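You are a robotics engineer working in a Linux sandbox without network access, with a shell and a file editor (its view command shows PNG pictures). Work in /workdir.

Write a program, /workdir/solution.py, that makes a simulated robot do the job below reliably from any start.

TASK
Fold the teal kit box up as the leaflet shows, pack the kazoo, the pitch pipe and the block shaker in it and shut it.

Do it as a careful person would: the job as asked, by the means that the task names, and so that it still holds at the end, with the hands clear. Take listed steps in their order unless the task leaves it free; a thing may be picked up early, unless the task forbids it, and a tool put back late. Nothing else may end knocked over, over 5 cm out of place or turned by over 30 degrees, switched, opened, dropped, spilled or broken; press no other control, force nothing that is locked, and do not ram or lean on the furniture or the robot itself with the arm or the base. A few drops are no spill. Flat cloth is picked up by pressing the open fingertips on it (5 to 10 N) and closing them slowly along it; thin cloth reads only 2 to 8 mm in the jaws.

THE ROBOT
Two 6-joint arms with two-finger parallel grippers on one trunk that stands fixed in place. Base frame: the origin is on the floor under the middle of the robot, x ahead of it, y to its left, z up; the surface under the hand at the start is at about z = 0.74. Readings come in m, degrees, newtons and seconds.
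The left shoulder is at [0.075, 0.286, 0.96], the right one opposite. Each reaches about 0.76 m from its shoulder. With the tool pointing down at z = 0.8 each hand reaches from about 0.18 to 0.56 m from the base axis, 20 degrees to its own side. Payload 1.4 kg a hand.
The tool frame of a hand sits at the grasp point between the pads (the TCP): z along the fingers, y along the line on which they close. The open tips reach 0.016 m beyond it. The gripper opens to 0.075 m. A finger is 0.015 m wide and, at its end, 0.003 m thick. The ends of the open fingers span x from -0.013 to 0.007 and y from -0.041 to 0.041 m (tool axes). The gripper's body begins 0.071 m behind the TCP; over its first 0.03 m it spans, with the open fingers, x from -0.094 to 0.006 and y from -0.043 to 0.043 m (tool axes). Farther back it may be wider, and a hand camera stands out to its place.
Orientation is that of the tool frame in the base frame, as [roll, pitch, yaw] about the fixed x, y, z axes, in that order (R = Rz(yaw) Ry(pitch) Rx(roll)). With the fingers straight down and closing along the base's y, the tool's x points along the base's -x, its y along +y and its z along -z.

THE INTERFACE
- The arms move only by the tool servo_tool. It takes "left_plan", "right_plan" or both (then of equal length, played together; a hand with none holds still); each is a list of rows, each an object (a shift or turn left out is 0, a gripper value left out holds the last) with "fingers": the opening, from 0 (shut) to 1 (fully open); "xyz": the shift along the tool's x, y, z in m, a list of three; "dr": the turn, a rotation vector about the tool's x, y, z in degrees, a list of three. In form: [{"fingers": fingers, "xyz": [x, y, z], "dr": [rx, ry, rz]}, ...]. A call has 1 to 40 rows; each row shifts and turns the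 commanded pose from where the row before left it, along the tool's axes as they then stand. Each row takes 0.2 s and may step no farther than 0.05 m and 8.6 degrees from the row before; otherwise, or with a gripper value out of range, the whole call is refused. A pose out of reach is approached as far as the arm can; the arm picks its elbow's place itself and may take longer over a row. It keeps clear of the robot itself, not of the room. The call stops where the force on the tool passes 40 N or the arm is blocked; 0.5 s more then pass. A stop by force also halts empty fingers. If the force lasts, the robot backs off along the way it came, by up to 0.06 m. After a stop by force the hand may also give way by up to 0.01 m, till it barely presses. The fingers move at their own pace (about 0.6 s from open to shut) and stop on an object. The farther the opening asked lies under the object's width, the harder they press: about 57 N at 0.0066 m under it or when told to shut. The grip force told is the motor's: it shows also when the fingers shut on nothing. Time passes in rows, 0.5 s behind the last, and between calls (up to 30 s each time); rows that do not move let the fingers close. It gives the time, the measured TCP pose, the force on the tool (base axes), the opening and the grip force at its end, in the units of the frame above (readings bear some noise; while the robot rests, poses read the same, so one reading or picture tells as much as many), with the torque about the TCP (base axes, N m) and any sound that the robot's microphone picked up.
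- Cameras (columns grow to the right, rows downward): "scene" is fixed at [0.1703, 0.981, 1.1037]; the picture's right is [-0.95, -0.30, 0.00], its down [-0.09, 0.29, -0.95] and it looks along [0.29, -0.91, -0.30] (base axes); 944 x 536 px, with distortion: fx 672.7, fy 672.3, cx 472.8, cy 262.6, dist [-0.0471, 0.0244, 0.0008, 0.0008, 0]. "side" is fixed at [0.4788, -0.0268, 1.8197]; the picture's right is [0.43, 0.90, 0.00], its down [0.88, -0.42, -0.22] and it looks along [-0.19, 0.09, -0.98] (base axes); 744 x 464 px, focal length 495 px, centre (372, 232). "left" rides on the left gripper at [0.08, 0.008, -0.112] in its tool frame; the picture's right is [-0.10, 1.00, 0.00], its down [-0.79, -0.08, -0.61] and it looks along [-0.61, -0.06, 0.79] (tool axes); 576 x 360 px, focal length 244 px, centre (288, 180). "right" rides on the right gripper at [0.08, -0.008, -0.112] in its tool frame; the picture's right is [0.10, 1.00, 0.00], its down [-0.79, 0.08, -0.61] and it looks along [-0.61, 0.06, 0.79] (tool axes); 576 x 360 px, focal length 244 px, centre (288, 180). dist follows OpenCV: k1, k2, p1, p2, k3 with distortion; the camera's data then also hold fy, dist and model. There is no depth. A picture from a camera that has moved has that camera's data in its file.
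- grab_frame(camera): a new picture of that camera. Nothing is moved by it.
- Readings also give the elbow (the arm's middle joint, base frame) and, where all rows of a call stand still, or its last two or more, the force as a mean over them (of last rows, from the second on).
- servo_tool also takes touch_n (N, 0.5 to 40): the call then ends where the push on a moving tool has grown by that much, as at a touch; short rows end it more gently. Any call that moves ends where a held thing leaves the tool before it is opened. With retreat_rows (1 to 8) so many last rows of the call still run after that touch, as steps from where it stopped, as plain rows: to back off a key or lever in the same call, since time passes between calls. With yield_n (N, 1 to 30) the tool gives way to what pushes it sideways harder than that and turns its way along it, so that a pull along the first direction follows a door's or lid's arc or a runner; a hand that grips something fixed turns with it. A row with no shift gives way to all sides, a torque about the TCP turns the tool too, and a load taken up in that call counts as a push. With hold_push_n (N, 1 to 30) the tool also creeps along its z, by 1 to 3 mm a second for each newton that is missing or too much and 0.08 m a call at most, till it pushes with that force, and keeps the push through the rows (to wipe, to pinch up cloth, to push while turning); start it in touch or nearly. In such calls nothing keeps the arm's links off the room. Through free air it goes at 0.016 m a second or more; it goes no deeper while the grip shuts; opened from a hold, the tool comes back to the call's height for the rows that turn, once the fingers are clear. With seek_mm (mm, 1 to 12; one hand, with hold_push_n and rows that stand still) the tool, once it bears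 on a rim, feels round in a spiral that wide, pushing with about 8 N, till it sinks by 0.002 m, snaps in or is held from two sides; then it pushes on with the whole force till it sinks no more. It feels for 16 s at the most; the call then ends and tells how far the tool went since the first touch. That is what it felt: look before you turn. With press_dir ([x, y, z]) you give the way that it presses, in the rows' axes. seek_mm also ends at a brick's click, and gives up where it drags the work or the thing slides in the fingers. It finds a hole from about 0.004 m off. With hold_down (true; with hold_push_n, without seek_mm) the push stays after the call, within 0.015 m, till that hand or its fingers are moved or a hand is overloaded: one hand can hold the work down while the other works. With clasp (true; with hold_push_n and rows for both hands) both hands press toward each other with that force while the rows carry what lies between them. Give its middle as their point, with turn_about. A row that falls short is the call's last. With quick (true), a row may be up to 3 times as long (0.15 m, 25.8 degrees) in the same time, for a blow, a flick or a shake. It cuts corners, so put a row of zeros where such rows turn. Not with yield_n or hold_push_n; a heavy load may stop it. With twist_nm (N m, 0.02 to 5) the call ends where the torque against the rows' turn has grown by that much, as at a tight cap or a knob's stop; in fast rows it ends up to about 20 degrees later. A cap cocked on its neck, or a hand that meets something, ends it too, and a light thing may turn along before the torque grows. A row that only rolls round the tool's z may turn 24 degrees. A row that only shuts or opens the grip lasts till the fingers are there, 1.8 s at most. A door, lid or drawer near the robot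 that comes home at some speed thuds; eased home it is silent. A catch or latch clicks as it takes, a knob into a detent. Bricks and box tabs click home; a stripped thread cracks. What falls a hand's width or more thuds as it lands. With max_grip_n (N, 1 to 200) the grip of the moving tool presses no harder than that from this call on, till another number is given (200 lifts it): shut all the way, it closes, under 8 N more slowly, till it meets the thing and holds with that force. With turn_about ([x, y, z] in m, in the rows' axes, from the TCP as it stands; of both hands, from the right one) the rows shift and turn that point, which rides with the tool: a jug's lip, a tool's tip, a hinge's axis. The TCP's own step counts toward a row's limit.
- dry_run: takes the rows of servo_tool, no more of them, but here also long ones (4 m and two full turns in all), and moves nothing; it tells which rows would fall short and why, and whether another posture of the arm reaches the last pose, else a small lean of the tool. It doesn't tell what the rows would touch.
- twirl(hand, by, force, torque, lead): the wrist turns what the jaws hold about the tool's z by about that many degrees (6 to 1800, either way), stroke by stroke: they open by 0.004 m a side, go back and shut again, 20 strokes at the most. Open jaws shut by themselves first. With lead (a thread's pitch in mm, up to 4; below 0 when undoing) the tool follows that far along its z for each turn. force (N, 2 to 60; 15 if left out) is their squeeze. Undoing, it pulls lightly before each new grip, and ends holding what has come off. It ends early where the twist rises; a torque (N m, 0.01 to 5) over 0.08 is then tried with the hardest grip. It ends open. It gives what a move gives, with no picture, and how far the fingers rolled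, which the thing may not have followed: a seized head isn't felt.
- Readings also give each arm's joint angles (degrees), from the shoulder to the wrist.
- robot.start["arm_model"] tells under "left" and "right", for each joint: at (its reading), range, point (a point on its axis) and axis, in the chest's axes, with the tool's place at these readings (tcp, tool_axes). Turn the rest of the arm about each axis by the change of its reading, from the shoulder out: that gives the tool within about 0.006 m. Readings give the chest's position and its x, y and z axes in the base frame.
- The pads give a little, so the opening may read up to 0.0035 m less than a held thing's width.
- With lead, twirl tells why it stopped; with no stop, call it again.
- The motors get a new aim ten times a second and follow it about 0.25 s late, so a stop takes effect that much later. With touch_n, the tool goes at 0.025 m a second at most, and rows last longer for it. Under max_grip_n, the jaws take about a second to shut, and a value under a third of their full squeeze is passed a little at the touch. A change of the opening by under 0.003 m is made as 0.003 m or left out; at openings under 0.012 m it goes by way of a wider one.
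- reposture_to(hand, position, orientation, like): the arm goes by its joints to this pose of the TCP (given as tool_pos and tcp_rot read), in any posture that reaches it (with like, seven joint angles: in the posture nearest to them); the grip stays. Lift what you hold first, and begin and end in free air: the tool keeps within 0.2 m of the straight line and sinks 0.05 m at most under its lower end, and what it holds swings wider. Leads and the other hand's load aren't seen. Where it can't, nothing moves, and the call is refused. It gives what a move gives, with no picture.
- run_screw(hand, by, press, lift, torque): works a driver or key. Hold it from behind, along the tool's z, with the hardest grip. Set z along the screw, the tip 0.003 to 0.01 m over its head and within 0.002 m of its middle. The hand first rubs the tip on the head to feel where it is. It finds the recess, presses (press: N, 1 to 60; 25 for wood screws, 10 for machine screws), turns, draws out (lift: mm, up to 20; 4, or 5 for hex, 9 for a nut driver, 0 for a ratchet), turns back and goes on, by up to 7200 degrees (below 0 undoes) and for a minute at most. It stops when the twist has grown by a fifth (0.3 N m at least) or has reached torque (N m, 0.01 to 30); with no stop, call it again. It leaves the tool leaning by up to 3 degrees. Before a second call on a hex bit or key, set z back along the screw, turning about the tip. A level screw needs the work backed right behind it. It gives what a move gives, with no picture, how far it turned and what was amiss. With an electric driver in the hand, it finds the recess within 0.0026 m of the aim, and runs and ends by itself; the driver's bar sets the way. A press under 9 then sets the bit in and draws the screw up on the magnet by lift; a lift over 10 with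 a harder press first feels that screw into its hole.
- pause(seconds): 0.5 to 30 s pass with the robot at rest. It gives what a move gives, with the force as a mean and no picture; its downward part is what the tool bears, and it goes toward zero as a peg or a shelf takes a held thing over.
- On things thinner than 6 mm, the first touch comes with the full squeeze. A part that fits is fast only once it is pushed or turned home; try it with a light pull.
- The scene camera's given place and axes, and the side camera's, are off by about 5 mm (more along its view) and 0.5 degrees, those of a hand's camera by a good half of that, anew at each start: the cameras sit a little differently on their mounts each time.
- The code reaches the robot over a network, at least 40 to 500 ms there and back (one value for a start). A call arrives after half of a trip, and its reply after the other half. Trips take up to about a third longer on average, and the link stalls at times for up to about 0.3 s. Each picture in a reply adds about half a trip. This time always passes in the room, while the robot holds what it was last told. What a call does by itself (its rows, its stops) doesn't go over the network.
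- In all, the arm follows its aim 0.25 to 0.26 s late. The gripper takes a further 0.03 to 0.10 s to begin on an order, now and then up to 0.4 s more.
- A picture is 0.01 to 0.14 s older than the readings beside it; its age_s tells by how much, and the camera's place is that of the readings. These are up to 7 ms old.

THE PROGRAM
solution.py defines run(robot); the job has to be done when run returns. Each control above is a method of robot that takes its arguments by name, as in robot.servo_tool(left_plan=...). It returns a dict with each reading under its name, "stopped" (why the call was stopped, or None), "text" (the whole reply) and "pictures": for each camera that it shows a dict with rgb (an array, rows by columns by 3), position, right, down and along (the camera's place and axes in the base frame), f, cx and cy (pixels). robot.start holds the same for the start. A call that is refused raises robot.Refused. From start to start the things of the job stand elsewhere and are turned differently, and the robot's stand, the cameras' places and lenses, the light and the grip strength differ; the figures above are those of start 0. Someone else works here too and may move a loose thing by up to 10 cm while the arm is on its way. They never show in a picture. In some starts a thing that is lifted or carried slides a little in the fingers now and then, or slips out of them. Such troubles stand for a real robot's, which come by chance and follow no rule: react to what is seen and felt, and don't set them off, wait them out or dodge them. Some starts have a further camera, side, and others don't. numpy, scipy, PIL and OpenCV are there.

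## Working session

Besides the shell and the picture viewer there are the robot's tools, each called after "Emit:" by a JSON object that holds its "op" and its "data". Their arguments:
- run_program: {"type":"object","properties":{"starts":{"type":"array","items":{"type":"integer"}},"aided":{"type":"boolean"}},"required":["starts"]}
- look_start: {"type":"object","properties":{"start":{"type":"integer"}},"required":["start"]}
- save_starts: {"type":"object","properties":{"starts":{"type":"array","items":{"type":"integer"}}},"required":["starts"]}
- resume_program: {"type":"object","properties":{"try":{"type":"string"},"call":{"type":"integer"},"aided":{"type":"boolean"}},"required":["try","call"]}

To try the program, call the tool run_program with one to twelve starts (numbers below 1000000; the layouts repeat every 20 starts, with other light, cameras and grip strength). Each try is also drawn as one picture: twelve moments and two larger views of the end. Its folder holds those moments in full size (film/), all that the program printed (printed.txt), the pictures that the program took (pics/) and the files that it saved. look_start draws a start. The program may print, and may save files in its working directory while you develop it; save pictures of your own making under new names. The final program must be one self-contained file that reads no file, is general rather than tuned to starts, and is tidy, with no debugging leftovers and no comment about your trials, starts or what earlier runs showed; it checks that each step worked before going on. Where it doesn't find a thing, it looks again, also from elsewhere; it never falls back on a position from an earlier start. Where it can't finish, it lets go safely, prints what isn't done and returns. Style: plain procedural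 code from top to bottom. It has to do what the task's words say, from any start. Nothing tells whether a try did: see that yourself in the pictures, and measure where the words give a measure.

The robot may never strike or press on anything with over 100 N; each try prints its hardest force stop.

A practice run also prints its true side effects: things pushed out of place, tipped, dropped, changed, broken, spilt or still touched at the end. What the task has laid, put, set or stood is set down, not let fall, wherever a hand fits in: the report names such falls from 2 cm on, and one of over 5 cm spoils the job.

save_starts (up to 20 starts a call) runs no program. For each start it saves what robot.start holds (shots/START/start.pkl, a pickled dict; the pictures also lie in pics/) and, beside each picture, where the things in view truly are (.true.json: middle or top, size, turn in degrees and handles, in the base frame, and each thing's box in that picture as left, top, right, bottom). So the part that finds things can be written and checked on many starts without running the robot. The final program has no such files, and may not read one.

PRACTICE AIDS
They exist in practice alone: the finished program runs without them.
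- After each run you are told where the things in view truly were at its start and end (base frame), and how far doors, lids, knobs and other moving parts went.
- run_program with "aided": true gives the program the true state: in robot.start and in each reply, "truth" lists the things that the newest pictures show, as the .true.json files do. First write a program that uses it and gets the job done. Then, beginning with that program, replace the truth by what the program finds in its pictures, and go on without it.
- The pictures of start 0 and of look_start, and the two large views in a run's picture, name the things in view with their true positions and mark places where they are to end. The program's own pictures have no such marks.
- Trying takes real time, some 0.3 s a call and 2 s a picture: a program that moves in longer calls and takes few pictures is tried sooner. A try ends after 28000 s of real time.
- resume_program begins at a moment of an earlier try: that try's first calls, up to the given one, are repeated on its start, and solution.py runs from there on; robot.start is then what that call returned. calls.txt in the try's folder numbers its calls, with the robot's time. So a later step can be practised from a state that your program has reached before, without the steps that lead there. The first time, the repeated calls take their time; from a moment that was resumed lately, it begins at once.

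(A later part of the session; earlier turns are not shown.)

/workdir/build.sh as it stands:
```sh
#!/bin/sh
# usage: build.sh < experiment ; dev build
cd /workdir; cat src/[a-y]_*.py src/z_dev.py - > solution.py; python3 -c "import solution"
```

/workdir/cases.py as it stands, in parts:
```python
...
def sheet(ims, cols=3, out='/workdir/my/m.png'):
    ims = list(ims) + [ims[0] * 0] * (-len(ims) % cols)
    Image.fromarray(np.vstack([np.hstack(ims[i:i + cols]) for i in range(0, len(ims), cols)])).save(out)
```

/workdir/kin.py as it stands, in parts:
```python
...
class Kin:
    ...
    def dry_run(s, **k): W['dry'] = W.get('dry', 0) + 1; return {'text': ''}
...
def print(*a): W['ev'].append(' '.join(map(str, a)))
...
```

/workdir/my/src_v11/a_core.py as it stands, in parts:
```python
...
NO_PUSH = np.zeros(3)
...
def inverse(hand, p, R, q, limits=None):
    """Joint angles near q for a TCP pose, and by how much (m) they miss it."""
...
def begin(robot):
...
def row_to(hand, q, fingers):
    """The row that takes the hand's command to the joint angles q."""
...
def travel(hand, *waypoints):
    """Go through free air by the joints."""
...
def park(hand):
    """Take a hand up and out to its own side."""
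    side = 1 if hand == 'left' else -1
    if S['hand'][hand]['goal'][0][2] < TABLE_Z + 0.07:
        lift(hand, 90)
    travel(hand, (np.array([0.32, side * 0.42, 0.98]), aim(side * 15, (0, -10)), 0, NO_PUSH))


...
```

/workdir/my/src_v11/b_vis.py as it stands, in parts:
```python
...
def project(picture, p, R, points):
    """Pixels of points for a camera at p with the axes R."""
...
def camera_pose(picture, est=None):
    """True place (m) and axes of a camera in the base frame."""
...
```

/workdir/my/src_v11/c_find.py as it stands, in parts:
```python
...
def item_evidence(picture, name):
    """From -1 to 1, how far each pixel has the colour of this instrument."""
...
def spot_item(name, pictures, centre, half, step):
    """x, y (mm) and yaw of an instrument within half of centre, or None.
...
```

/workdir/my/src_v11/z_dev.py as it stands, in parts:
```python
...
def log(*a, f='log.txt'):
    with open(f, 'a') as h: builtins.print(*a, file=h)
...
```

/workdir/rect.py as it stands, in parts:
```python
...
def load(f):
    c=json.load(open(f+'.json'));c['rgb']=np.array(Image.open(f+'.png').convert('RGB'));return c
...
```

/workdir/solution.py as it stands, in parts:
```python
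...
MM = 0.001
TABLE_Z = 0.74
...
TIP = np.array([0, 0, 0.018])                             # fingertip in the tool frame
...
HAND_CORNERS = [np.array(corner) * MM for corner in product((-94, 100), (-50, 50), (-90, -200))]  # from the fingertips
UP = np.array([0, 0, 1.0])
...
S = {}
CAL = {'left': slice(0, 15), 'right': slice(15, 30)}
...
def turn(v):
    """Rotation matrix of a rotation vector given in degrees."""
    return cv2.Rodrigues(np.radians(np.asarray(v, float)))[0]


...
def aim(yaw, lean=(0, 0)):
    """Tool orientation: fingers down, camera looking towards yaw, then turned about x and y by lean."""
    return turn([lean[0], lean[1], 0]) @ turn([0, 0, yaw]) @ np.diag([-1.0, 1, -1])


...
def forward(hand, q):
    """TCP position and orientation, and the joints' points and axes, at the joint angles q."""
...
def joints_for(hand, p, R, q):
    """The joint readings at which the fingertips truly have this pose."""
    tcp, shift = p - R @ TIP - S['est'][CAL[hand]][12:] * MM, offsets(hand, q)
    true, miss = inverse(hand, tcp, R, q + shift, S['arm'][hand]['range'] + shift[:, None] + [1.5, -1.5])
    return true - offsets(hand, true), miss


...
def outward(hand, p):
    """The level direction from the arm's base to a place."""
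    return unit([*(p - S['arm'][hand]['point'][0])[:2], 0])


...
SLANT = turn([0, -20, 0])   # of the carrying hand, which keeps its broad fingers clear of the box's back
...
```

View /workdir/runs/099_start25/film.png

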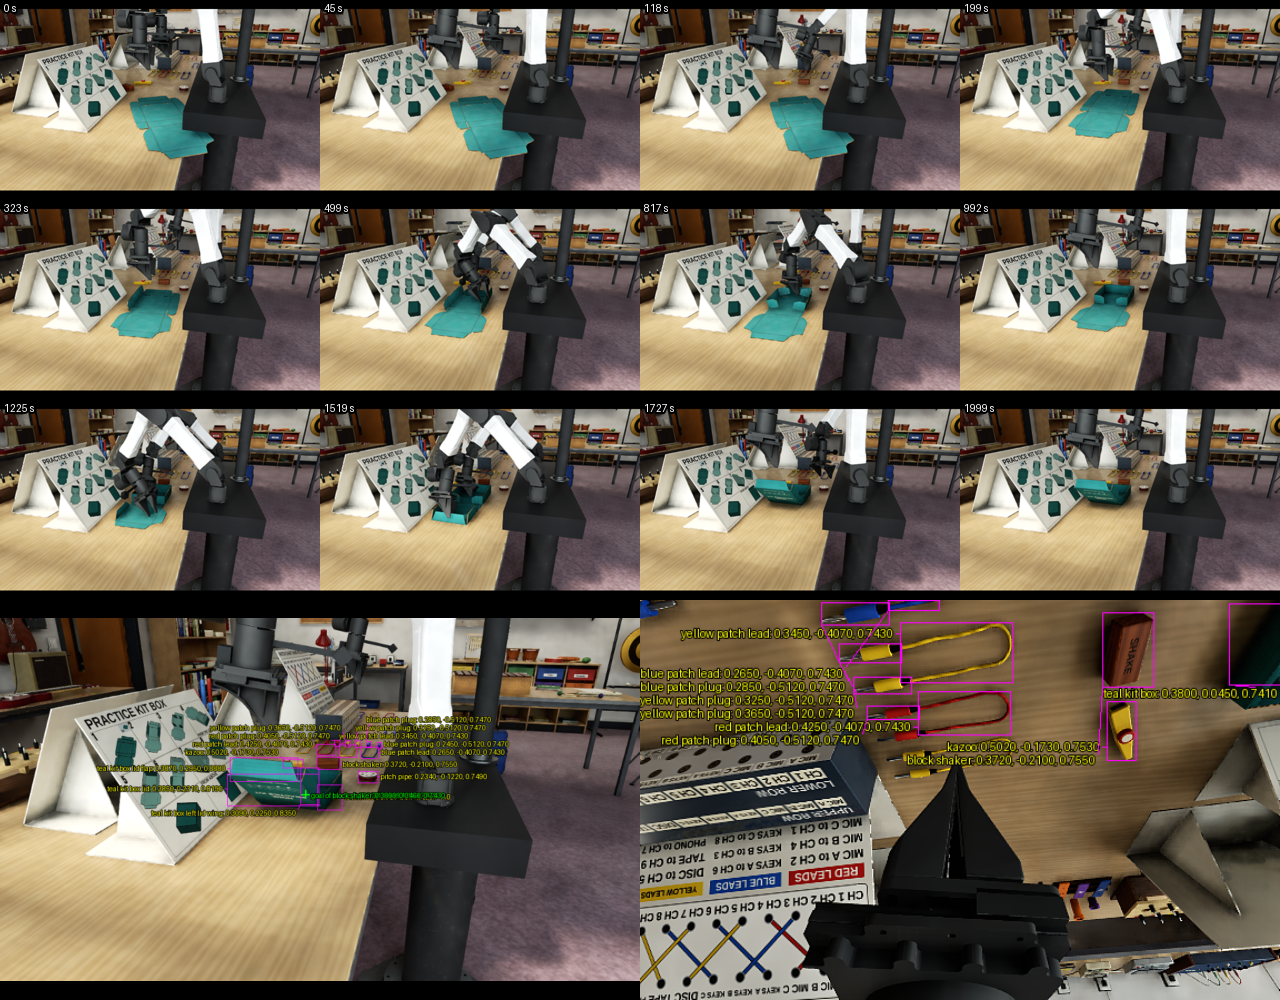

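```bash
cd /workdir && cat > my/g1.py <<'EOF'
import pickle, numpy as np, solution as s
from solution import *
st, d = pickle.load(open('runs/099_start25/st_10.pkl','rb')); S.update(st)
print(S['est'][CAL['right']], S['arm']['right']['range'], S['arm']['right']['point'][0])
place = np.array([234,-122,0.])
p = np.array([*place[:2], 3])*MM + TABLE_Z*UP
radial = np.degrees(np.arctan2(*outward('right', p)[1::-1]))
leans = sorted(product((0, 8, -8, 16, -16), range(-30, 41, 5)), key=lambda lean: 3 * abs(lean[0]) + abs(lean[1]))
n=0
for (side, back), off in product(leans, (0,45,90,-45)):
    R = aim(radial + off) @ SLANT @ turn([0, back, 0]) @ turn([side, 0, 0])
    wrist = p - 0.2 * R[:, 2] - S['arm']['right']['point'][0]
    q, miss = joints_for('right', p + 0.012 * outward('right', p), R, S['hand']['right']['q'])
    if np.linalg.norm(wrist[:2]) > 0.22 and miss < 0.0005:
        q, m2 = joints_for('right', p, R, q)
        pr, Rr = forward('right', q)[:2]
        n+=1; print(n, side, back, round(radial+off), 'wrist %.3f'%np.linalg.norm(wrist[:2]), q.round(), '%.4f'%m2, 'read tcp', (pr*1000).round(), 'minx read', round(min((pr+Rr@(TIP+c))[0] for c in HAND_CORNERS)*1000))
        if n>26: break
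EOF
python3 my/g1.py 2>&1 || PYTHONPATH=. python3 my/g1.py; cat kin.py | head -60
```

```text
# kinematic dry run of the whole job on the 20 layouts with perfect sensing
import pickle, sys, glob, json, traceback, numpy as np
exec(''.join(open(f).read() for f in sorted(glob.glob('/workdir/src/[a-y]*.py'))))
def things(k):
    T = {}
    for f in glob.glob(f'/workdir/shots/{k}/pics/*.true.json'):
        d = json.load(open(f))
        for t in (d if isinstance(d, list) else d['things']): T[t['name']] = t
    return T
W = {}
class Kin:
    class Refused(Exception): pass
    def __init__(s, k): s.start = pickle.load(open(f'/workdir/shots/{k}/start.pkl', 'rb')); s.r = dict(s.start, stopped=None, text='', time=0); s.calls = 0
    def dry_run(s, **k): W['dry'] = W.get('dry', 0) + 1; return {'text': ''}
    def pause(s, seconds): s.r['time'] += seconds; s.calls += 1; return s.r
    def servo_tool(s, max_grip_n=None, **plans):
        s.calls += 1; r = dict(s.r)
        for key, rows in plans.items():
            h = key[:-5]; p = np.array(r[h + '_tool_pos']); R = Rotation.from_euler('xyz', r[h + '_tcp_rot'], degrees=True).as_matrix()
            for row in rows:
                if np.linalg.norm(row.get('xyz', 0)) > 0.05 or np.linalg.norm(row.get('dr', 0)) > 8.6: raise s.Refused(str(row))
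                p = p + R @ row.get('xyz', [0, 0, 0]); R = R @ turn(row.get('dr', [0, 0, 0]))
                if 'fingers' in row: r[h + '_finger_gap'] = row['fingers'] * 0.075
            r[h + '_tool_pos'] = p; r[h + '_tcp_rot'] = Rotation.from_matrix(R).as_euler('xyz', degrees=True); r[h + '_joint angles'] = np.insert(S['hand'][h]['q'], 2, 0)
            W['minr'] = min(W.get('minr', 9), p[0])
        r['time'] += 0.2 * len(rows) + 0.9; s.r = r; return r
FRICTION_LAG = FRICTION_LAG * 0; STIFFNESS = STIFFNESS * 100
def grab(hand): return None
def learn_mount(p): return True
def prepared(p, h=None): return p
def find_box(p): return True
def fit_box(p, creases=()):
    S['est'][BOX] = W['box']; S['angles'].update({c: W['a'].get(c, 0) for c in creases}); return True
def free_table_beyond(p):
    o, A = box_frame(); return (o / MM + RIM @ A.T)[:, 0].max() + W['gap']
def bare_table(p, c, half, step): return np.ones((2 * half // step + 1,) * 2, np.float32)
def spot_item(name, p, centre, half, step):
    v = S['items'].get(name); v = W['items'][name] if v is None else v
    return v if np.abs(v[:2] - centre).max() < half else None
def after(name, fn):
    f = globals()[name]
    def g(*a): r = f(*a); fn(*a); return r
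    globals()[name] = g
def bump(c): W['a'][c] = {0: 30, 30: 76 if c != 'lid flap' else 65}.get(W['a'].get(c, 0), 92)
after('pinch', lambda n, *a: bump(n))
after('sweep_ear', lambda n, p: W['a'].update({n: 92 if W['a'].get(n) else 80}))
after('slide_once', lambda g, s: (W.update(box=g.copy()), W['ev'].append(f'slide{g[:2].round()}')))
after('roll_inner_wall', lambda: S.update(clicks=2))
after('tuck_flap_in', lambda z: W['a'].update({'back wall': 88, 'lid': 92}))
def camera_in_box(p): return 0, 0
def best_cover(p, a, b, cr, c): return {k: W['a'].get(k, 0) for k in cr}
after('set_aside', lambda n: W['ev'].append(f"aside {n[:4]}{S['items'][n].round()}"))
after('hover_over', lambda n: W.update(w=ITEMS[n][1]))
def close_on(hand, n):
    if n == 25: W['a']['back wall'] = 40
    g = W['w'] if n == 18 else 2.5; send({hand: [{'fingers': g / 75}]}); return g
_tipped = tipped
def tipped(h, w):
    Q = _tipped(h, w); a = turn_of(Q)[1]
    if abs(a) > 1: W['ev'].append(f'tip{a:.0f}')
```

```bash
cd /workdir && ls my/*.py | head -30; PYTHONPATH=/workdir python3 - < my/g1.py; tail -32 log.txt
```

```text
my/d_fold_old.py
my/d_fold_v3.py
my/exp_inject.py
my/g1.py
my/z_dev_old.py
 [ -88.  118.]
 [   2.  175.]
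 [ -88.   88.]
 [   2.  178.]
 [-118.  118.]] [ 0.1 -0.3  0.9]
!! 1 0 0 136 wrist 0.258 [ 41.  20. 140.  20.  69. -94.] 0.0000 read tcp [ 237. -123.  753.] minx read 157
!! 2 0 -5 136 wrist 0.263 [ 37.  21. 139.  22.  64. -98.] 0.0000 read tcp [ 238. -124.  753.] minx read 164
!! 3 0 5 136 wrist 0.254 [ 45.  19. 141.  19.  74. -90.] 0.0000 read tcp [ 236. -122.  754.] minx read 149
!! 4 0 -10 136 wrist 0.268 [  33.   23.  138.   25.   60. -103.] 0.0000 read tcp [ 240. -126.  752.] minx read 172
!! 5 0 10 91 wrist 0.226 [ 48.  19. 141.  11.  82. -41.] 0.0000 read tcp [ 232. -121.  754.] minx read 181
!! 6 0 10 136 wrist 0.251 [ 49.  19. 141.  18.  79. -86.] 0.0000 read tcp [ 234. -120.  754.] minx read 142
!! 7 0 10 1 wrist 0.226 [ 44.  19. 141.  11.  96.  44.] 0.0000 read tcp [ 230. -117.  754.] minx read 99
!! 8 0 -15 136 wrist 0.274 [  30.   25.  136.   28.   56. -108.] 0.0000 read tcp [ 241. -127.  752.] minx read 180
!! 9 0 15 46 wrist 0.231 [ 46.  23. 136.  15.  89.   1.] 0.0000 read tcp [ 231. -118.  754.] minx read 113
!! 10 0 15 91 wrist 0.237 [ 50.  22. 137.  16.  86. -39.] 0.0000 read tcp [ 232. -119.  754.] minx read 181
!! 11 0 15 136 wrist 0.250 [ 52.  20. 141.  18.  84. -82.] 0.0000 read tcp [ 233. -119.  754.] minx read 136
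!! 12 0 15 1 wrist 0.237 [ 42.  22. 137.  16.  92.  42.] 0.0000 read tcp [ 232. -117.  755.] minx read 115
!! 13 0 -20 136 wrist 0.280 [  27.   29.  133.   32.   52. -113.] 0.0000 read tcp [ 242. -128.  751.] minx read 188
!! 14 0 20 46 wrist 0.249 [ 46.  26. 130.  22.  89.   1.] 0.0000 read tcp [ 232. -117.  755.] minx read 125
!! 15 0 20 91 wrist 0.249 [ 52.  25. 133.  21.  89. -37.] 0.0000 read tcp [ 231. -117.  754.] minx read 180
!! 16 0 20 136 wrist 0.249 [ 56.  21. 140.  18.  89. -79.] 0.0000 read tcp [ 231. -118.  753.] minx read 129
!! 17 0 20 1 wrist 0.249 [ 39.  25. 133.  21.  89.  40.] 0.0000 read tcp [ 234. -117.  755.] minx read 132
!! 18 8 0 136 wrist 0.231 [ 40.  15. 149.   8.  69. -92.] 0.0000 read tcp [ 235. -125.  753.] minx read 146
!! 19 8 0 1 wrist 0.231 [ 54.  19. 142.  12. 110.  54.] 0.0000 read tcp [ 226. -114.  752.] minx read 67
!! 20 -8 0 91 wrist 0.231 [ 38.  19. 142.  12.  68. -52.] 0.0000 read tcp [ 236. -124.  753.] minx read 196
!! 21 -8 0 136 wrist 0.285 [ 41.  25. 131.  32.  70. -96.] 0.0000 read tcp [ 239. -121.  754.] minx read 167
!! 22 0 25 46 wrist 0.266 [ 46.  30. 124.  29.  89.   1.] 0.0000 read tcp [ 233. -116.  755.] minx read 131
!! 23 0 25 91 wrist 0.262 [ 54.  28. 129.  26.  92. -35.] 0.0000 read tcp [ 231. -116.  754.] minx read 180
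!! 24 0 25 136 wrist 0.250 [ 60.  22. 139.  18.  94. -75.] 0.0000 read tcp [ 230. -117.  753.] minx read 117
!! 25 0 25 1 wrist 0.262 [ 38.  28. 129.  26.  86.  38.] 0.0000 read tcp [ 235. -117.  755.] minx read 141
!! 26 8 -5 136 wrist 0.236 [ 36.  16. 148.  10.  63. -96.] 0.0000 read tcp [ 237. -126.  752.] minx read 154
!! 27 8 -5 1 wrist 0.224 [ 57.  19. 145.   8. 114.  57.] 0.0000 read tcp [ 224. -114.  751.] minx read 54Traceback (most recent call last):
  File "<stdin>", line 1, in <module>
  File "/workdir/solution.py", line 4, in <module>
    import cv2
ModuleNotFoundError: No module named 'cv2'
```

```bash
cd /workdir && rm -f log.txt; cat cases.py spots.py; ls runs/099_start25/c | grep spot | tr '\n' ' '
```

```text
import pickle, glob, numpy as np
exec(''.join(open(f).read() for f in sorted(glob.glob('/workdir/src/[a-y]*.py'))))
from PIL import Image
np.set_printoptions(precision=2, suppress=True, linewidth=200)
def revive(p):
    p = dict(p); p['rgb'] = cv2.imdecode(p.pop('png'), 1); hand = p['hand']
    q = prepared(p); q['hand'] = hand
    if hand: q['usable'] = beside_gripper(q, q['gap']); q['teal'] = q['teal'] * q['usable']
    return q
def load(f):
    c = pickle.load(open(f, 'rb')); S.update({'loose': None, **c['S']})
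    if 'picture' in c: c['picture'] = revive(c['picture'])
    if 'pictures' in c: c['pictures'] = [revive(p) for p in c['pictures']]
    return c
def overlay(c, p, R, ang, s=1.0, col=(255, 0, 0)):
    im = cv2.resize(c['rgb'], None, fx=s, fy=s, interpolation=cv2.INTER_CUBIC)
    for n, (A, t) in panel_frames(ang).items():
        o = np.array(PANELS[n][3]) @ A[:, :2].T + t + np.sign((p - t) @ A[:, 2]) * CARD / 2 * A[:, 2]
        cv2.polylines(im, [np.clip(((project(c, p, R, o) + .5) * s - .5) * 8, -1e5, 1e5).astype(np.int32)], True, col, 1, cv2.LINE_AA, 3)
    return im
def sheet(ims, cols=3, out='/workdir/my/m.png'):
    ims = list(ims) + [ims[0] * 0] * (-len(ims) % cols)
    Image.fromarray(np.vstack([np.hstack(ims[i:i + cols]) for i in range(0, len(ims), cols)])).save(out)
exec(open('/workdir/cases.py').read())
import sys
from multiprocessing import Pool
cv2.setNumThreads(1)
_m=match_shape; L={}
def match_shape(*a): r=_m(*a); L['r'].append(r); return r
def one(f):
    c=load(f); L['r']=[]; g=spot_item(c['name'],c['pictures'],*c['args']); r=np.array(max(L['r'][1:])); r[3]=g[2] if g is not None else np.nan; t=c['true']; L['rough']=L['r'][0][0]
    return f.split('runs/')[1].replace('/c/spot','').replace('start','')[:-4],c['name'],len(c['pictures']),c['args'][1],r[0],r[1:3]-t[:2],(r[3]-t[2]+90)%180-90,np.abs(t[:2]-c['args'][0]).max()<c['args'][1],round(float(L['rough']),2)
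fs=[f for p in sys.argv[1:] for f in sorted(glob.glob(f'/workdir/runs/{p}/c/spot_*'))]
fs=[f for f in fs if not ('087_' in f and int(f.split('spot_')[1][:3])>700)]
R=Pool(2).map(one,fs)
for n in ITEMS:
    tp=sorted([r for r in R if r[1]==n and np.linalg.norm(r[5])<35],key=lambda r:r[4]); fp=sorted([r for r in R if r[1]==n and not np.linalg.norm(r[5])<35],key=lambda r:-r[4])
    print(n,len(tp),len(fp),'missed',[(r[0],r[3]) for r in fp if r[7]][:6])
    print('  low ',[(r[0],r[2],r[3],round(float(r[4]),2),r[8]) for r in tp[:5]]); print('  fp  ',[(r[0],r[2],r[3],round(float(r[4]),2),r[8]) for r in fp[:4]])
    if n!='pitch pipe': print('  yaw close',np.round(sorted(abs(r[6]) for r in tp if r[3]==150)[-6:]),'far',np.round(sorted(abs(r[6]) for r in tp if r[3]>150)[-6:]))
spot_029_10.pkl spot_029_8.pkl spot_029_9.pkl spot_031_11.pkl spot_031_12.pkl spot_031_13.pkl spot_034_14.pkl spot_034_15.pkl spot_034_16.pkl spot_037_17.pkl spot_037_18.pkl spot_037_19.pkl spot_039_20.pkl spot_1010_113.pkl spot_1010_114.pkl spot_1010_115.pkl spot_1015_116.pkl spot_1020_117.pkl spot_1044_118.pkl spot_1051_119.pkl spot_608_77.pkl spot_608_78.pkl spot_608_79.pkl spot_613_80.pkl spot_618_81.pkl spot_640_82.pkl spot_645_83.pkl spot_675_84.pkl spot_680_85.pkl spot_704_86.pkl spot_711_87.pkl spot_737_89.pkl spot_737_90.pkl spot_737_91.pkl spot_753_92.pkl spot_758_93.pkl spot_782_94.pkl spot_789_95.pkl spot_819_96.pkl spot_824_97.pkl spot_848_98.pkl spot_855_99.pkl spot_881_101.pkl spot_881_102.pkl spot_881_103.pkl spot_886_104.pkl spot_890_105.pkl spot_914_106.pkl spot_919_107.pkl spot_949_108.pkl spot_953_109.pkl spot_977_110.pkl spot_984_111.pkl 
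```

```bash
cd /workdir && cat > my/exp_map.py <<'EOF'
def exp(robot):
    begin(robot)
    park('left')
    travel('right', (np.array([0.34, -0.2, 0.85]), aim(30), 75, NO_PUSH))
    state = S['hand']['right']
    n = int(os.getcwd().split('start')[-1])
    for y in [(-0.05, -0.12, -0.2, -0.3)[n % 4]]:
        for gap in (75, 45):
          for yaw in (-45, 0, 45, 90, 135, 160):
            out = []
            for lean in (-10, 0, 10, 20, 30, 40):
                R = aim(yaw, (0, lean))
                command = state['command']; q0 = state['q']
                q, miss = inverse('right', np.array([0.30, y, 0.743]) - R @ TIP, R, q0)
                if miss > 0.003: out.append(' ---  '); continue
                rows = [row_to('right', q0 + (q - q0) * i / 5, gap) for i in range(1, 6)]
                rows += [{'xyz': (R.T @ [-0.004, 0, 0]).tolist()}] * 35
                state['command'] = command
                t = robot.dry_run(right_plan=rows)['text']
                m = re.search(r'short: row (\d+)', t)
                out.append(f"{300 - 4 * (int(m.group(1)) - 6):4d}{'b' if 'body' in t else 'r'} " if m else '<160  ')
            log(f'y {y} gap {gap} yaw {yaw:4d}:', *out)
EOF
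./build.sh < my/exp_map.py
```

```text
(no output)
```

Emit:
{"op": "run_program", "data": {"starts": [0,1,2,3], "aided": true}}

```text
start 0: the program ran to its end; ended at 23 s after 70 calls; force stops 0; side effects: none; picture: runs/100_start0/film.png
truly, at the start (base frame, m): teal kit box middle [0.45, 0.16, 0.741], turned -3.0 degrees; kazoo middle [0.48, -0.272, 0.753], turned -97.0 degrees; teal kit box inside top [0.45, 0.161, 0.743], turned -3.0 degrees; pitch pipe middle [0.27, -0.079, 0.749], turned 146.0 degrees; block shaker middle [0.498, -0.082, 0.755], turned 129.0 degrees; teal kit box left front ear middle [0.341, 0.053, 0.741], turned to -0.0 degrees (shut 90.0, open 0.0); teal kit box left side middle [0.346, 0.164, 0.741], turned to 0.0 degrees (shut 90.0, open 0.0); teal kit box front wall middle [0.445, 0.051, 0.741], turned to -0.0 degrees (shut 90.0, open 0.0); teal kit box wall top middle [0.444, 0.025, 0.741], turned to -0.0 degrees (shut 90.0, open 0.0); teal kit box inner wall middle [0.442, -0.001, 0.741], turned to 0.0 degrees (shut 90.0, open 0.0); teal kit box left back ear middle [0.351, 0.273, 0.741], turned to 0.0 degrees (shut 90.0, open 0.0); teal kit box back wall middle [0.455, 0.269, 0.741], turned to -0.0 degrees (shut 90.0, open 0.0); teal kit box right front ear middle [0.549, 0.043, 0.741], turned to -0.0 degrees (shut 90.0, open 0.0); blue patch lead middle [0.315, -0.457, 0.743]; teal kit box right side middle [0.554, 0.155, 0.741], turned to 0.0 degrees (shut 90.0, open 0.0); yellow patch lead middle [0.395, -0.457, 0.743]
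truly, at the end (base frame, m): teal kit box middle [0.45, 0.16, 0.741], turned -3.0 degrees; kazoo middle [0.48, -0.272, 0.753], turned -97.0 degrees; teal kit box inside top [0.45, 0.161, 0.743], turned -3.0 degrees; pitch pipe middle [0.27, -0.079, 0.749], turned 146.0 degrees; block shaker middle [0.498, -0.082, 0.755], turned 129.0 degrees; teal kit box inner wall middle [0.442, -0.001, 0.741], turned to 0.0 degrees (shut 90.0, open 0.0); teal kit box left lid wing middle [0.365, 0.38, 0.741], turned to 0.0 degrees (shut 90.0, open 0.0); teal kit box wall top middle [0.444, 0.025, 0.741], turned to -0.0 degrees (shut 90.0, open 0.0); teal kit box left front ear middle [0.341, 0.053, 0.741], turned to -0.0 degrees (shut 90.0, open 0.0); blue patch lead middle [0.315, -0.457, 0.743]; yellow patch lead middle [0.395, -0.457, 0.743]; teal kit box front wall middle [0.445, 0.051, 0.741], turned to -0.0 degrees (shut 90.0, open 0.0); teal kit box lid middle [0.459, 0.373, 0.741], turned to 0.0 degrees (shut 90.0, open 0.0); teal kit box lid flap middle [0.464, 0.472, 0.741], turned to 0.0 degrees (shut 90.0, open 0.0); teal kit box left back ear middle [0.351, 0.273, 0.741], turned to 0.0 degrees (shut 90.0, open 0.0); red patch lead middle [0.475, -0.457, 0.743]
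truly, parts that move: teal kit box left front ear turns from 90 (shut) to 0 (open) degrees: -0 at the start, -0 to -0 on the way, -0 at the end; teal kit box left side turns from 90 (shut) to 0 (open) degrees: 0 at the start, 0 to 0 on the way, 0 at the end; teal kit box front wall turns from 90 (shut) to 0 (open) degrees: -0 at the start, -0 to -0 on the way, -0 at the end; teal kit box wall top turns from 90 (shut) to 0 (open) degrees: -0 at the start, -0 to -0 on the way, -0 at the end; teal kit box inner wall turns from 90 (shut) to 0 (open) degrees: 0 at the start, 0 to 0 on the way, 0 at the end; teal kit box left back ear turns from 90 (shut) to 0 (open) degrees: 0 at the start, 0 to 0 on the way, 0 at the end; teal kit box back wall turns from 90 (shut) to 0 (open) degrees: -0 at the start, -0 to -0 on the way, -0 at the end; teal kit box right front ear turns from 90 (shut) to 0 (open) degrees: -0 at the start, -0 to -0 on the way, -0 at the end

start 1: the program ran to its end; ended at 35 s after 68 calls; force stops 0; side effects: none; picture: runs/100_start1/film.png
truly, at the start (base frame, m): teal kit box middle [0.292, -0.078, 0.741], turned 6.0 degrees; kazoo middle [0.223, -0.314, 0.753], turned -73.0 degrees; teal kit box inside top [0.291, -0.076, 0.743], turned 6.0 degrees; pitch pipe middle [0.32, -0.317, 0.749], turned 89.0 degrees; block shaker middle [0.429, -0.406, 0.755], turned 8.0 degrees; teal kit box back wall middle [0.28, 0.031, 0.741], turned to -0.0 degrees (shut 90.0, open 0.0); teal kit box left back ear middle [0.177, 0.02, 0.741], turned to 0.0 degrees (shut 90.0, open 0.0); teal kit box inner wall middle [0.308, -0.237, 0.741], turned to 0.0 degrees (shut 90.0, open 0.0); teal kit box right back ear middle [0.384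, 0.041, 0.741], turned to 0.0 degrees (shut 90.0, open 0.0); teal kit box left side middle [0.188, -0.088, 0.741], turned to 0.0 degrees (shut 90.0, open 0.0); teal kit box wall top middle [0.306, -0.212, 0.741], turned to -0.0 degrees (shut 90.0, open 0.0); teal kit box lid middle [0.269, 0.135, 0.741], turned to 0.0 degrees (shut 90.0, open 0.0); teal kit box right side middle [0.395, -0.067, 0.741], turned to 0.0 degrees (shut 90.0, open 0.0); teal kit box front wall middle [0.303, -0.186, 0.741], turned to -0.0 degrees (shut 90.0, open 0.0); teal kit box left lid wing middle [0.175, 0.128, 0.741], turned to 0.0 degrees (shut 90.0, open 0.0); teal kit box left front ear middle [0.2, -0.2, 0.741], turned to -0.0 degrees (shut 90.0, open 0.0)
truly, at the end (base frame, m): teal kit box middle [0.292, -0.078, 0.741], turned 6.0 degrees; kazoo middle [0.223, -0.314, 0.753], turned -73.0 degrees; teal kit box inside top [0.291, -0.076, 0.743], turned 6.0 degrees; pitch pipe middle [0.32, -0.317, 0.749], turned 89.0 degrees; block shaker middle [0.429, -0.406, 0.755], turned 8.0 degrees; teal kit box wall top middle [0.306, -0.212, 0.741], turned to -0.0 degrees (shut 90.0, open 0.0); teal kit box front wall middle [0.303, -0.186, 0.741], turned to -0.0 degrees (shut 90.0, open 0.0); teal kit box inner wall middle [0.308, -0.237, 0.741], turned to 0.0 degrees (shut 90.0, open 0.0); teal kit box right front ear middle [0.407, -0.178, 0.741], turned to -0.0 degrees (shut 90.0, open 0.0); teal kit box left front ear middle [0.2, -0.2, 0.741], turned to -0.0 degrees (shut 90.0, open 0.0); teal kit box right side middle [0.395, -0.067, 0.741], turned to 0.0 degrees (shut 90.0, open 0.0); teal kit box left side middle [0.188, -0.088, 0.741], turned to 0.0 degrees (shut 90.0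, open 0.0); teal kit box back wall middle [0.28, 0.031, 0.741], turned to -0.0 degrees (shut 90.0, open 0.0); teal kit box right back ear middle [0.384, 0.041, 0.741], turned to 0.0 degrees (shut 90.0, open 0.0); teal kit box left back ear middle [0.177, 0.02, 0.741], turned to 0.0 degrees (shut 90.0, open 0.0); leaflet middle [0.579, -0.008, 0.873], turned -86.0 degrees
truly, parts that move: teal kit box back wall turns from 90 (shut) to 0 (open) degrees: -0 at the start, -0 to -0 on the way, -0 at the end; teal kit box left back ear turns from 90 (shut) to 0 (open) degrees: 0 at the start, 0 to 0 on the way, 0 at the end; teal kit box inner wall turns from 90 (shut) to 0 (open) degrees: 0 at the start, 0 to 0 on the way, 0 at the end; teal kit box right back ear turns from 90 (shut) to 0 (open) degrees: 0 at the start, 0 to 0 on the way, 0 at the end; teal kit box left side turns from 90 (shut) to 0 (open) degrees: 0 at the start, 0 to 0 on the way, 0 at the end; teal kit box wall top turns from 90 (shut) to 0 (open) degrees: -0 at the start, -0 to -0 on the way, -0 at the end; teal kit box lid turns from 90 (shut) to 0 (open) degrees: 0 at the start, 0 to 0 on the way, 0 at the end; teal kit box right side turns from 90 (shut) to 0 (open) degrees: 0 at the start, 0 to 0 on the way, 0 at the end

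start 2: the program ran to its end; ended at 14 s after 62 calls; force stops 0; side effects: none; picture: runs/100_start2/film.png
truly, at the start (base frame, m): teal kit box middle [0.378, 0.158, 0.741], turned 11.0 degrees; kazoo middle [0.453, -0.155, 0.753], turned -132.0 degrees; teal kit box inside top [0.378, 0.16, 0.743], turned 11.0 degrees; pitch pipe middle [0.569, -0.071, 0.749], turned 15.0 degrees; block shaker middle [0.473, -0.063, 0.755], turned 17.0 degrees; teal kit box left front ear middle [0.297, 0.029, 0.741], turned to -0.0 degrees (shut 90.0, open 0.0); teal kit box inner wall middle [0.408, 0.0, 0.741], turned to 0.0 degrees (shut 90.0, open 0.0); teal kit box wall top middle [0.403, 0.025, 0.741], turned to -0.0 degrees (shut 90.0, open 0.0); teal kit box left side middle [0.276, 0.139, 0.741], turned to 0.0 degrees (shut 90.0, open 0.0); teal kit box front wall middle [0.399, 0.051, 0.741], turned to -0.0 degrees (shut 90.0, open 0.0); teal kit box left back ear middle [0.256, 0.246, 0.741], turned to 0.0 degrees (shut 90.0, open 0.0); teal kit box back wall middle [0.358, 0.265, 0.741], turned to -0.0 degrees (shut 90.0, open 0.0); teal kit box right front ear middle [0.501, 0.067, 0.741], turned to -0.0 degrees (shut 90.0, open 0.0); teal kit box left lid wing middle [0.246, 0.353, 0.741], turned to 0.0 degrees (shut 90.0, open 0.0); teal kit box right side middle [0.481, 0.177, 0.741], turned to 0.0 degrees (shut 90.0, open 0.0); teal kit box lid middle [0.339, 0.368, 0.741], turned to 0.0 degrees (shut 90.0, open 0.0)
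truly, at the end (base frame, m): teal kit box middle [0.378, 0.158, 0.741], turned 11.0 degrees; kazoo middle [0.453, -0.155, 0.753], turned -132.0 degrees; teal kit box inside top [0.378, 0.16, 0.743], turned 11.0 degrees; pitch pipe middle [0.569, -0.071, 0.749], turned 15.0 degrees; block shaker middle [0.473, -0.063, 0.755], turned 17.0 degrees; teal kit box inner wall middle [0.408, 0.0, 0.741], turned to 0.0 degrees (shut 90.0, open 0.0); teal kit box lid flap middle [0.321, 0.465, 0.741], turned to 0.0 degrees (shut 90.0, open 0.0); teal kit box lid middle [0.339, 0.368, 0.741], turned to 0.0 degrees (shut 90.0, open 0.0); teal kit box left front ear middle [0.297, 0.029, 0.741], turned to -0.0 degrees (shut 90.0, open 0.0); teal kit box wall top middle [0.403, 0.025, 0.741], turned to -0.0 degrees (shut 90.0, open 0.0); teal kit box left lid wing middle [0.246, 0.353, 0.741], turned to 0.0 degrees (shut 90.0, open 0.0); blue patch lead middle [0.365, -0.457, 0.743]; teal kit box right lid wing middle [0.431, 0.388, 0.741], turned to 0.0 degrees (shut 90.0, open 0.0); teal kit box front wall middle [0.399, 0.051, 0.741], turned to -0.0 degrees (shut 90.0, open 0.0); yellow patch lead middle [0.445, -0.457, 0.743]; teal kit box back wall middle [0.358, 0.265, 0.741], turned to -0.0 degrees (shut 90.0, open 0.0)
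truly, parts that move: teal kit box left front ear turns from 90 (shut) to 0 (open) degrees: -0 at the start, -0 to -0 on the way, -0 at the end; teal kit box inner wall turns from 90 (shut) to 0 (open) degrees: 0 at the start, 0 to 0 on the way, 0 at the end; teal kit box wall top turns from 90 (shut) to 0 (open) degrees: -0 at the start, -0 to -0 on the way, -0 at the end; teal kit box left side turns from 90 (shut) to 0 (open) degrees: 0 at the start, 0 to 0 on the way, 0 at the end; teal kit box front wall turns from 90 (shut) to 0 (open) degrees: -0 at the start, -0 to -0 on the way, -0 at the end; teal kit box left back ear turns from 90 (shut) to 0 (open) degrees: 0 at the start, 0 to 0 on the way, 0 at the end; teal kit box back wall turns from 90 (shut) to 0 (open) degrees: -0 at the start, -0 to -0 on the way, -0 at the end; teal kit box right front ear turns from 90 (shut) to 0 (open) degrees: -0 at the start, -0 to -0 on the way, -0 at the end

start 3: the program ran to its end; ended at 13 s after 50 calls; force stops 0; side effects: none; picture: runs/100_start3/film.png
truly, at the start (base frame, m): teal kit box middle [0.302, 0.08, 0.741], turned 4.0 degrees; kazoo middle [0.207, -0.195, 0.753], turned -138.0 degrees; teal kit box inside top [0.302, 0.082, 0.743], turned 4.0 degrees; pitch pipe middle [0.566, -0.137, 0.749], turned -70.0 degrees; block shaker middle [0.337, -0.183, 0.755], turned -142.0 degrees; teal kit box left side middle [0.199, 0.072, 0.741], turned to 0.0 degrees (shut 90.0, open 0.0); teal kit box inner wall middle [0.315, -0.08, 0.741], turned to 0.0 degrees (shut 90.0, open 0.0); teal kit box front wall middle [0.311, -0.029, 0.741], turned to -0.0 degrees (shut 90.0, open 0.0); teal kit box left front ear middle [0.207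, -0.039, 0.741], turned to -0.0 degrees (shut 90.0, open 0.0); teal kit box wall top middle [0.313, -0.055, 0.741], turned to -0.0 degrees (shut 90.0, open 0.0); teal kit box back wall middle [0.294, 0.189, 0.741], turned to -0.0 degrees (shut 90.0, open 0.0); teal kit box left back ear middle [0.191, 0.181, 0.741], turned to 0.0 degrees (shut 90.0, open 0.0); teal kit box right side middle [0.406, 0.088, 0.741], turned to 0.0 degrees (shut 90.0, open 0.0); teal kit box right front ear middle [0.415, -0.023, 0.741], turned to -0.0 degrees (shut 90.0, open 0.0); teal kit box right back ear middle [0.398, 0.196, 0.741], turned to 0.0 degrees (shut 90.0, open 0.0); teal kit box lid middle [0.286, 0.293, 0.741], turned to 0.0 degrees (shut 90.0, open 0.0)
truly, at the end (base frame, m): teal kit box middle [0.302, 0.08, 0.741], turned 4.0 degrees; kazoo middle [0.207, -0.195, 0.753], turned -138.0 degrees; teal kit box inside top [0.302, 0.082, 0.743], turned 4.0 degrees; pitch pipe middle [0.566, -0.137, 0.749], turned -70.0 degrees; block shaker middle [0.337, -0.183, 0.755], turned -142.0 degrees; teal kit box inner wall middle [0.315, -0.08, 0.741], turned to 0.0 degrees (shut 90.0, open 0.0); teal kit box wall top middle [0.313, -0.055, 0.741], turned to -0.0 degrees (shut 90.0, open 0.0); teal kit box front wall middle [0.311, -0.029, 0.741], turned to -0.0 degrees (shut 90.0, open 0.0); teal kit box right front ear middle [0.415, -0.023, 0.741], turned to -0.0 degrees (shut 90.0, open 0.0); teal kit box left front ear middle [0.207, -0.039, 0.741], turned to -0.0 degrees (shut 90.0, open 0.0); teal kit box lid flap middle [0.279, 0.392, 0.741], turned to 0.0 degrees (shut 90.0, open 0.0); teal kit box lid middle [0.286, 0.293, 0.741], turned to 0.0 degrees (shut 90.0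, open 0.0); teal kit box right lid wing middle [0.38, 0.303, 0.741], turned to 0.0 degrees (shut 90.0, open 0.0); teal kit box right side middle [0.406, 0.088, 0.741], turned to 0.0 degrees (shut 90.0, open 0.0); teal kit box left lid wing middle [0.192, 0.289, 0.741], turned to 0.0 degrees (shut 90.0, open 0.0); teal kit box left side middle [0.199, 0.072, 0.741], turned to 0.0 degrees (shut 90.0, open 0.0)
truly, parts that move: teal kit box left side turns from 90 (shut) to 0 (open) degrees: 0 at the start, 0 to 0 on the way, 0 at the end; teal kit box inner wall turns from 90 (shut) to 0 (open) degrees: 0 at the start, 0 to 0 on the way, 0 at the end; teal kit box front wall turns from 90 (shut) to 0 (open) degrees: -0 at the start, -0 to -0 on the way, -0 at the end; teal kit box left front ear turns from 90 (shut) to 0 (open) degrees: -0 at the start, -0 to -0 on the way, -0 at the end; teal kit box wall top turns from 90 (shut) to 0 (open) degrees: -0 at the start, -0 to -0 on the way, -0 at the end; teal kit box back wall turns from 90 (shut) to 0 (open) degrees: -0 at the start, -0 to -0 on the way, -0 at the end; teal kit box left back ear turns from 90 (shut) to 0 (open) degrees: 0 at the start, 0 to 0 on the way, 0 at the end; teal kit box right side turns from 90 (shut) to 0 (open) degrees: 0 at the start, 0 to 0 on the way, 0 at the end
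```

```bash
cd /workdir && cat runs/100_*/log.txt | grep -v -E "(---   ){5}" | grep "gap 75"; cat runs/100_start1/log.txt | grep "gap 45"; python3 - <<'EOF'
exec(open('/workdir/cases.py').read())
ims=[]
for f,k in (('608_77',0),('1051_119',2),('640_82',0),('645_83',0),('675_84',0),('1044_118',0)):
    c=load(f'runs/099_start25/c/spot_{f}.pkl'); p=c['pictures'][k]; e=item_evidence(p,'pitch pipe')*p['usable']
    im=p['rgb'].copy(); cs,_=cv2.findContours((e>0).astype(np.uint8),cv2.RETR_LIST,cv2.CHAIN_APPROX_NONE); cv2.drawContours(im,cs,-1,(255,0,255),1)
    r=spot_item(c['name'],c['pictures'],*c['args'])
    if r is not None: cv2.circle(im,tuple(project(p,*camera_pose(p),np.array([r[0]*MM,r[1]*MM,.757])).astype(int).tolist()),6,(255,0,0),2)
    ims.append(im)
sheet(ims,2)
EOF
```

```text
y -0.05 gap 75 yaw  -45:  264b   212b   200b   188b   176b   172b 
y -0.05 gap 75 yaw    0:  284b   172b  <160   <160   <160   <160  
y -0.05 gap 75 yaw   45:  252b   212b   200b   188b   176b   172b 
y -0.05 gap 75 yaw   90:  240b   228b   212b   200b   188b   180b 
y -0.05 gap 75 yaw  135:  288b   272b   260b   244b   220b   200b 
y -0.05 gap 75 yaw  160:  288b   276b   260b   240b   ---    ---  
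y -0.12 gap 75 yaw  -45:  260b   208b   196b   184b   172b   168b 
y -0.12 gap 75 yaw    0:  280b   168b  <160   <160   <160   <160  
y -0.12 gap 75 yaw   45:  248b   208b   196b   188b   172b   168b 
y -0.12 gap 75 yaw   90:  236b   224b   212b   196b   184b   180b 
y -0.12 gap 75 yaw  135:  284b   272b   256b   240b   220b   196b 
y -0.12 gap 75 yaw  160:  284b   272b   296r   ---    ---    ---  
y -0.2 gap 75 yaw  -45:  260b   208b   196b   188b   176b   172b 
y -0.2 gap 75 yaw    0:  280b   188b  <160   <160   <160   <160  
y -0.2 gap 75 yaw   45:  248b   212b   200b   188b   176b   172b 
y -0.2 gap 75 yaw   90:  240b   228b   212b   196b   188b   180b 
y -0.2 gap 75 yaw  135:  288b   272b   256b   240b   220b   196b 
y -0.2 gap 75 yaw  160:  ---    ---    ---    ---    ---    ---  
y -0.3 gap 75 yaw  -45:  264b   208b   196b   188b   176b   168b 
y -0.3 gap 75 yaw    0:  284b   204b   176b  <160   <160   <160  
y -0.3 gap 75 yaw   45:  252b   212b   200b   188b   176b   172b 
y -0.3 gap 75 yaw   90:  240b   228b   212b   200b   188b   180b 
y -0.3 gap 75 yaw  135:  ---    ---    ---    ---    ---    ---  
y -0.3 gap 75 yaw  160:  ---    ---    ---    ---    ---    ---  
y -0.12 gap 45 yaw  -45:  260b   208b   196b   184b   172b   168b 
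y -0.12 gap 45 yaw    0:  280b   168b  <160   <160   <160   <160  
y -0.12 gap 45 yaw   45:  248b   208b   196b   188b   172b   168b 
y -0.12 gap 45 yaw   90:  236b   224b   212b   196b   184b   180b 
y -0.12 gap 45 yaw  135:  284b   272b   256b   240b   220b   196b 
y -0.12 gap 45 yaw  160:  284b   272b   296r   ---    ---    ---  
```

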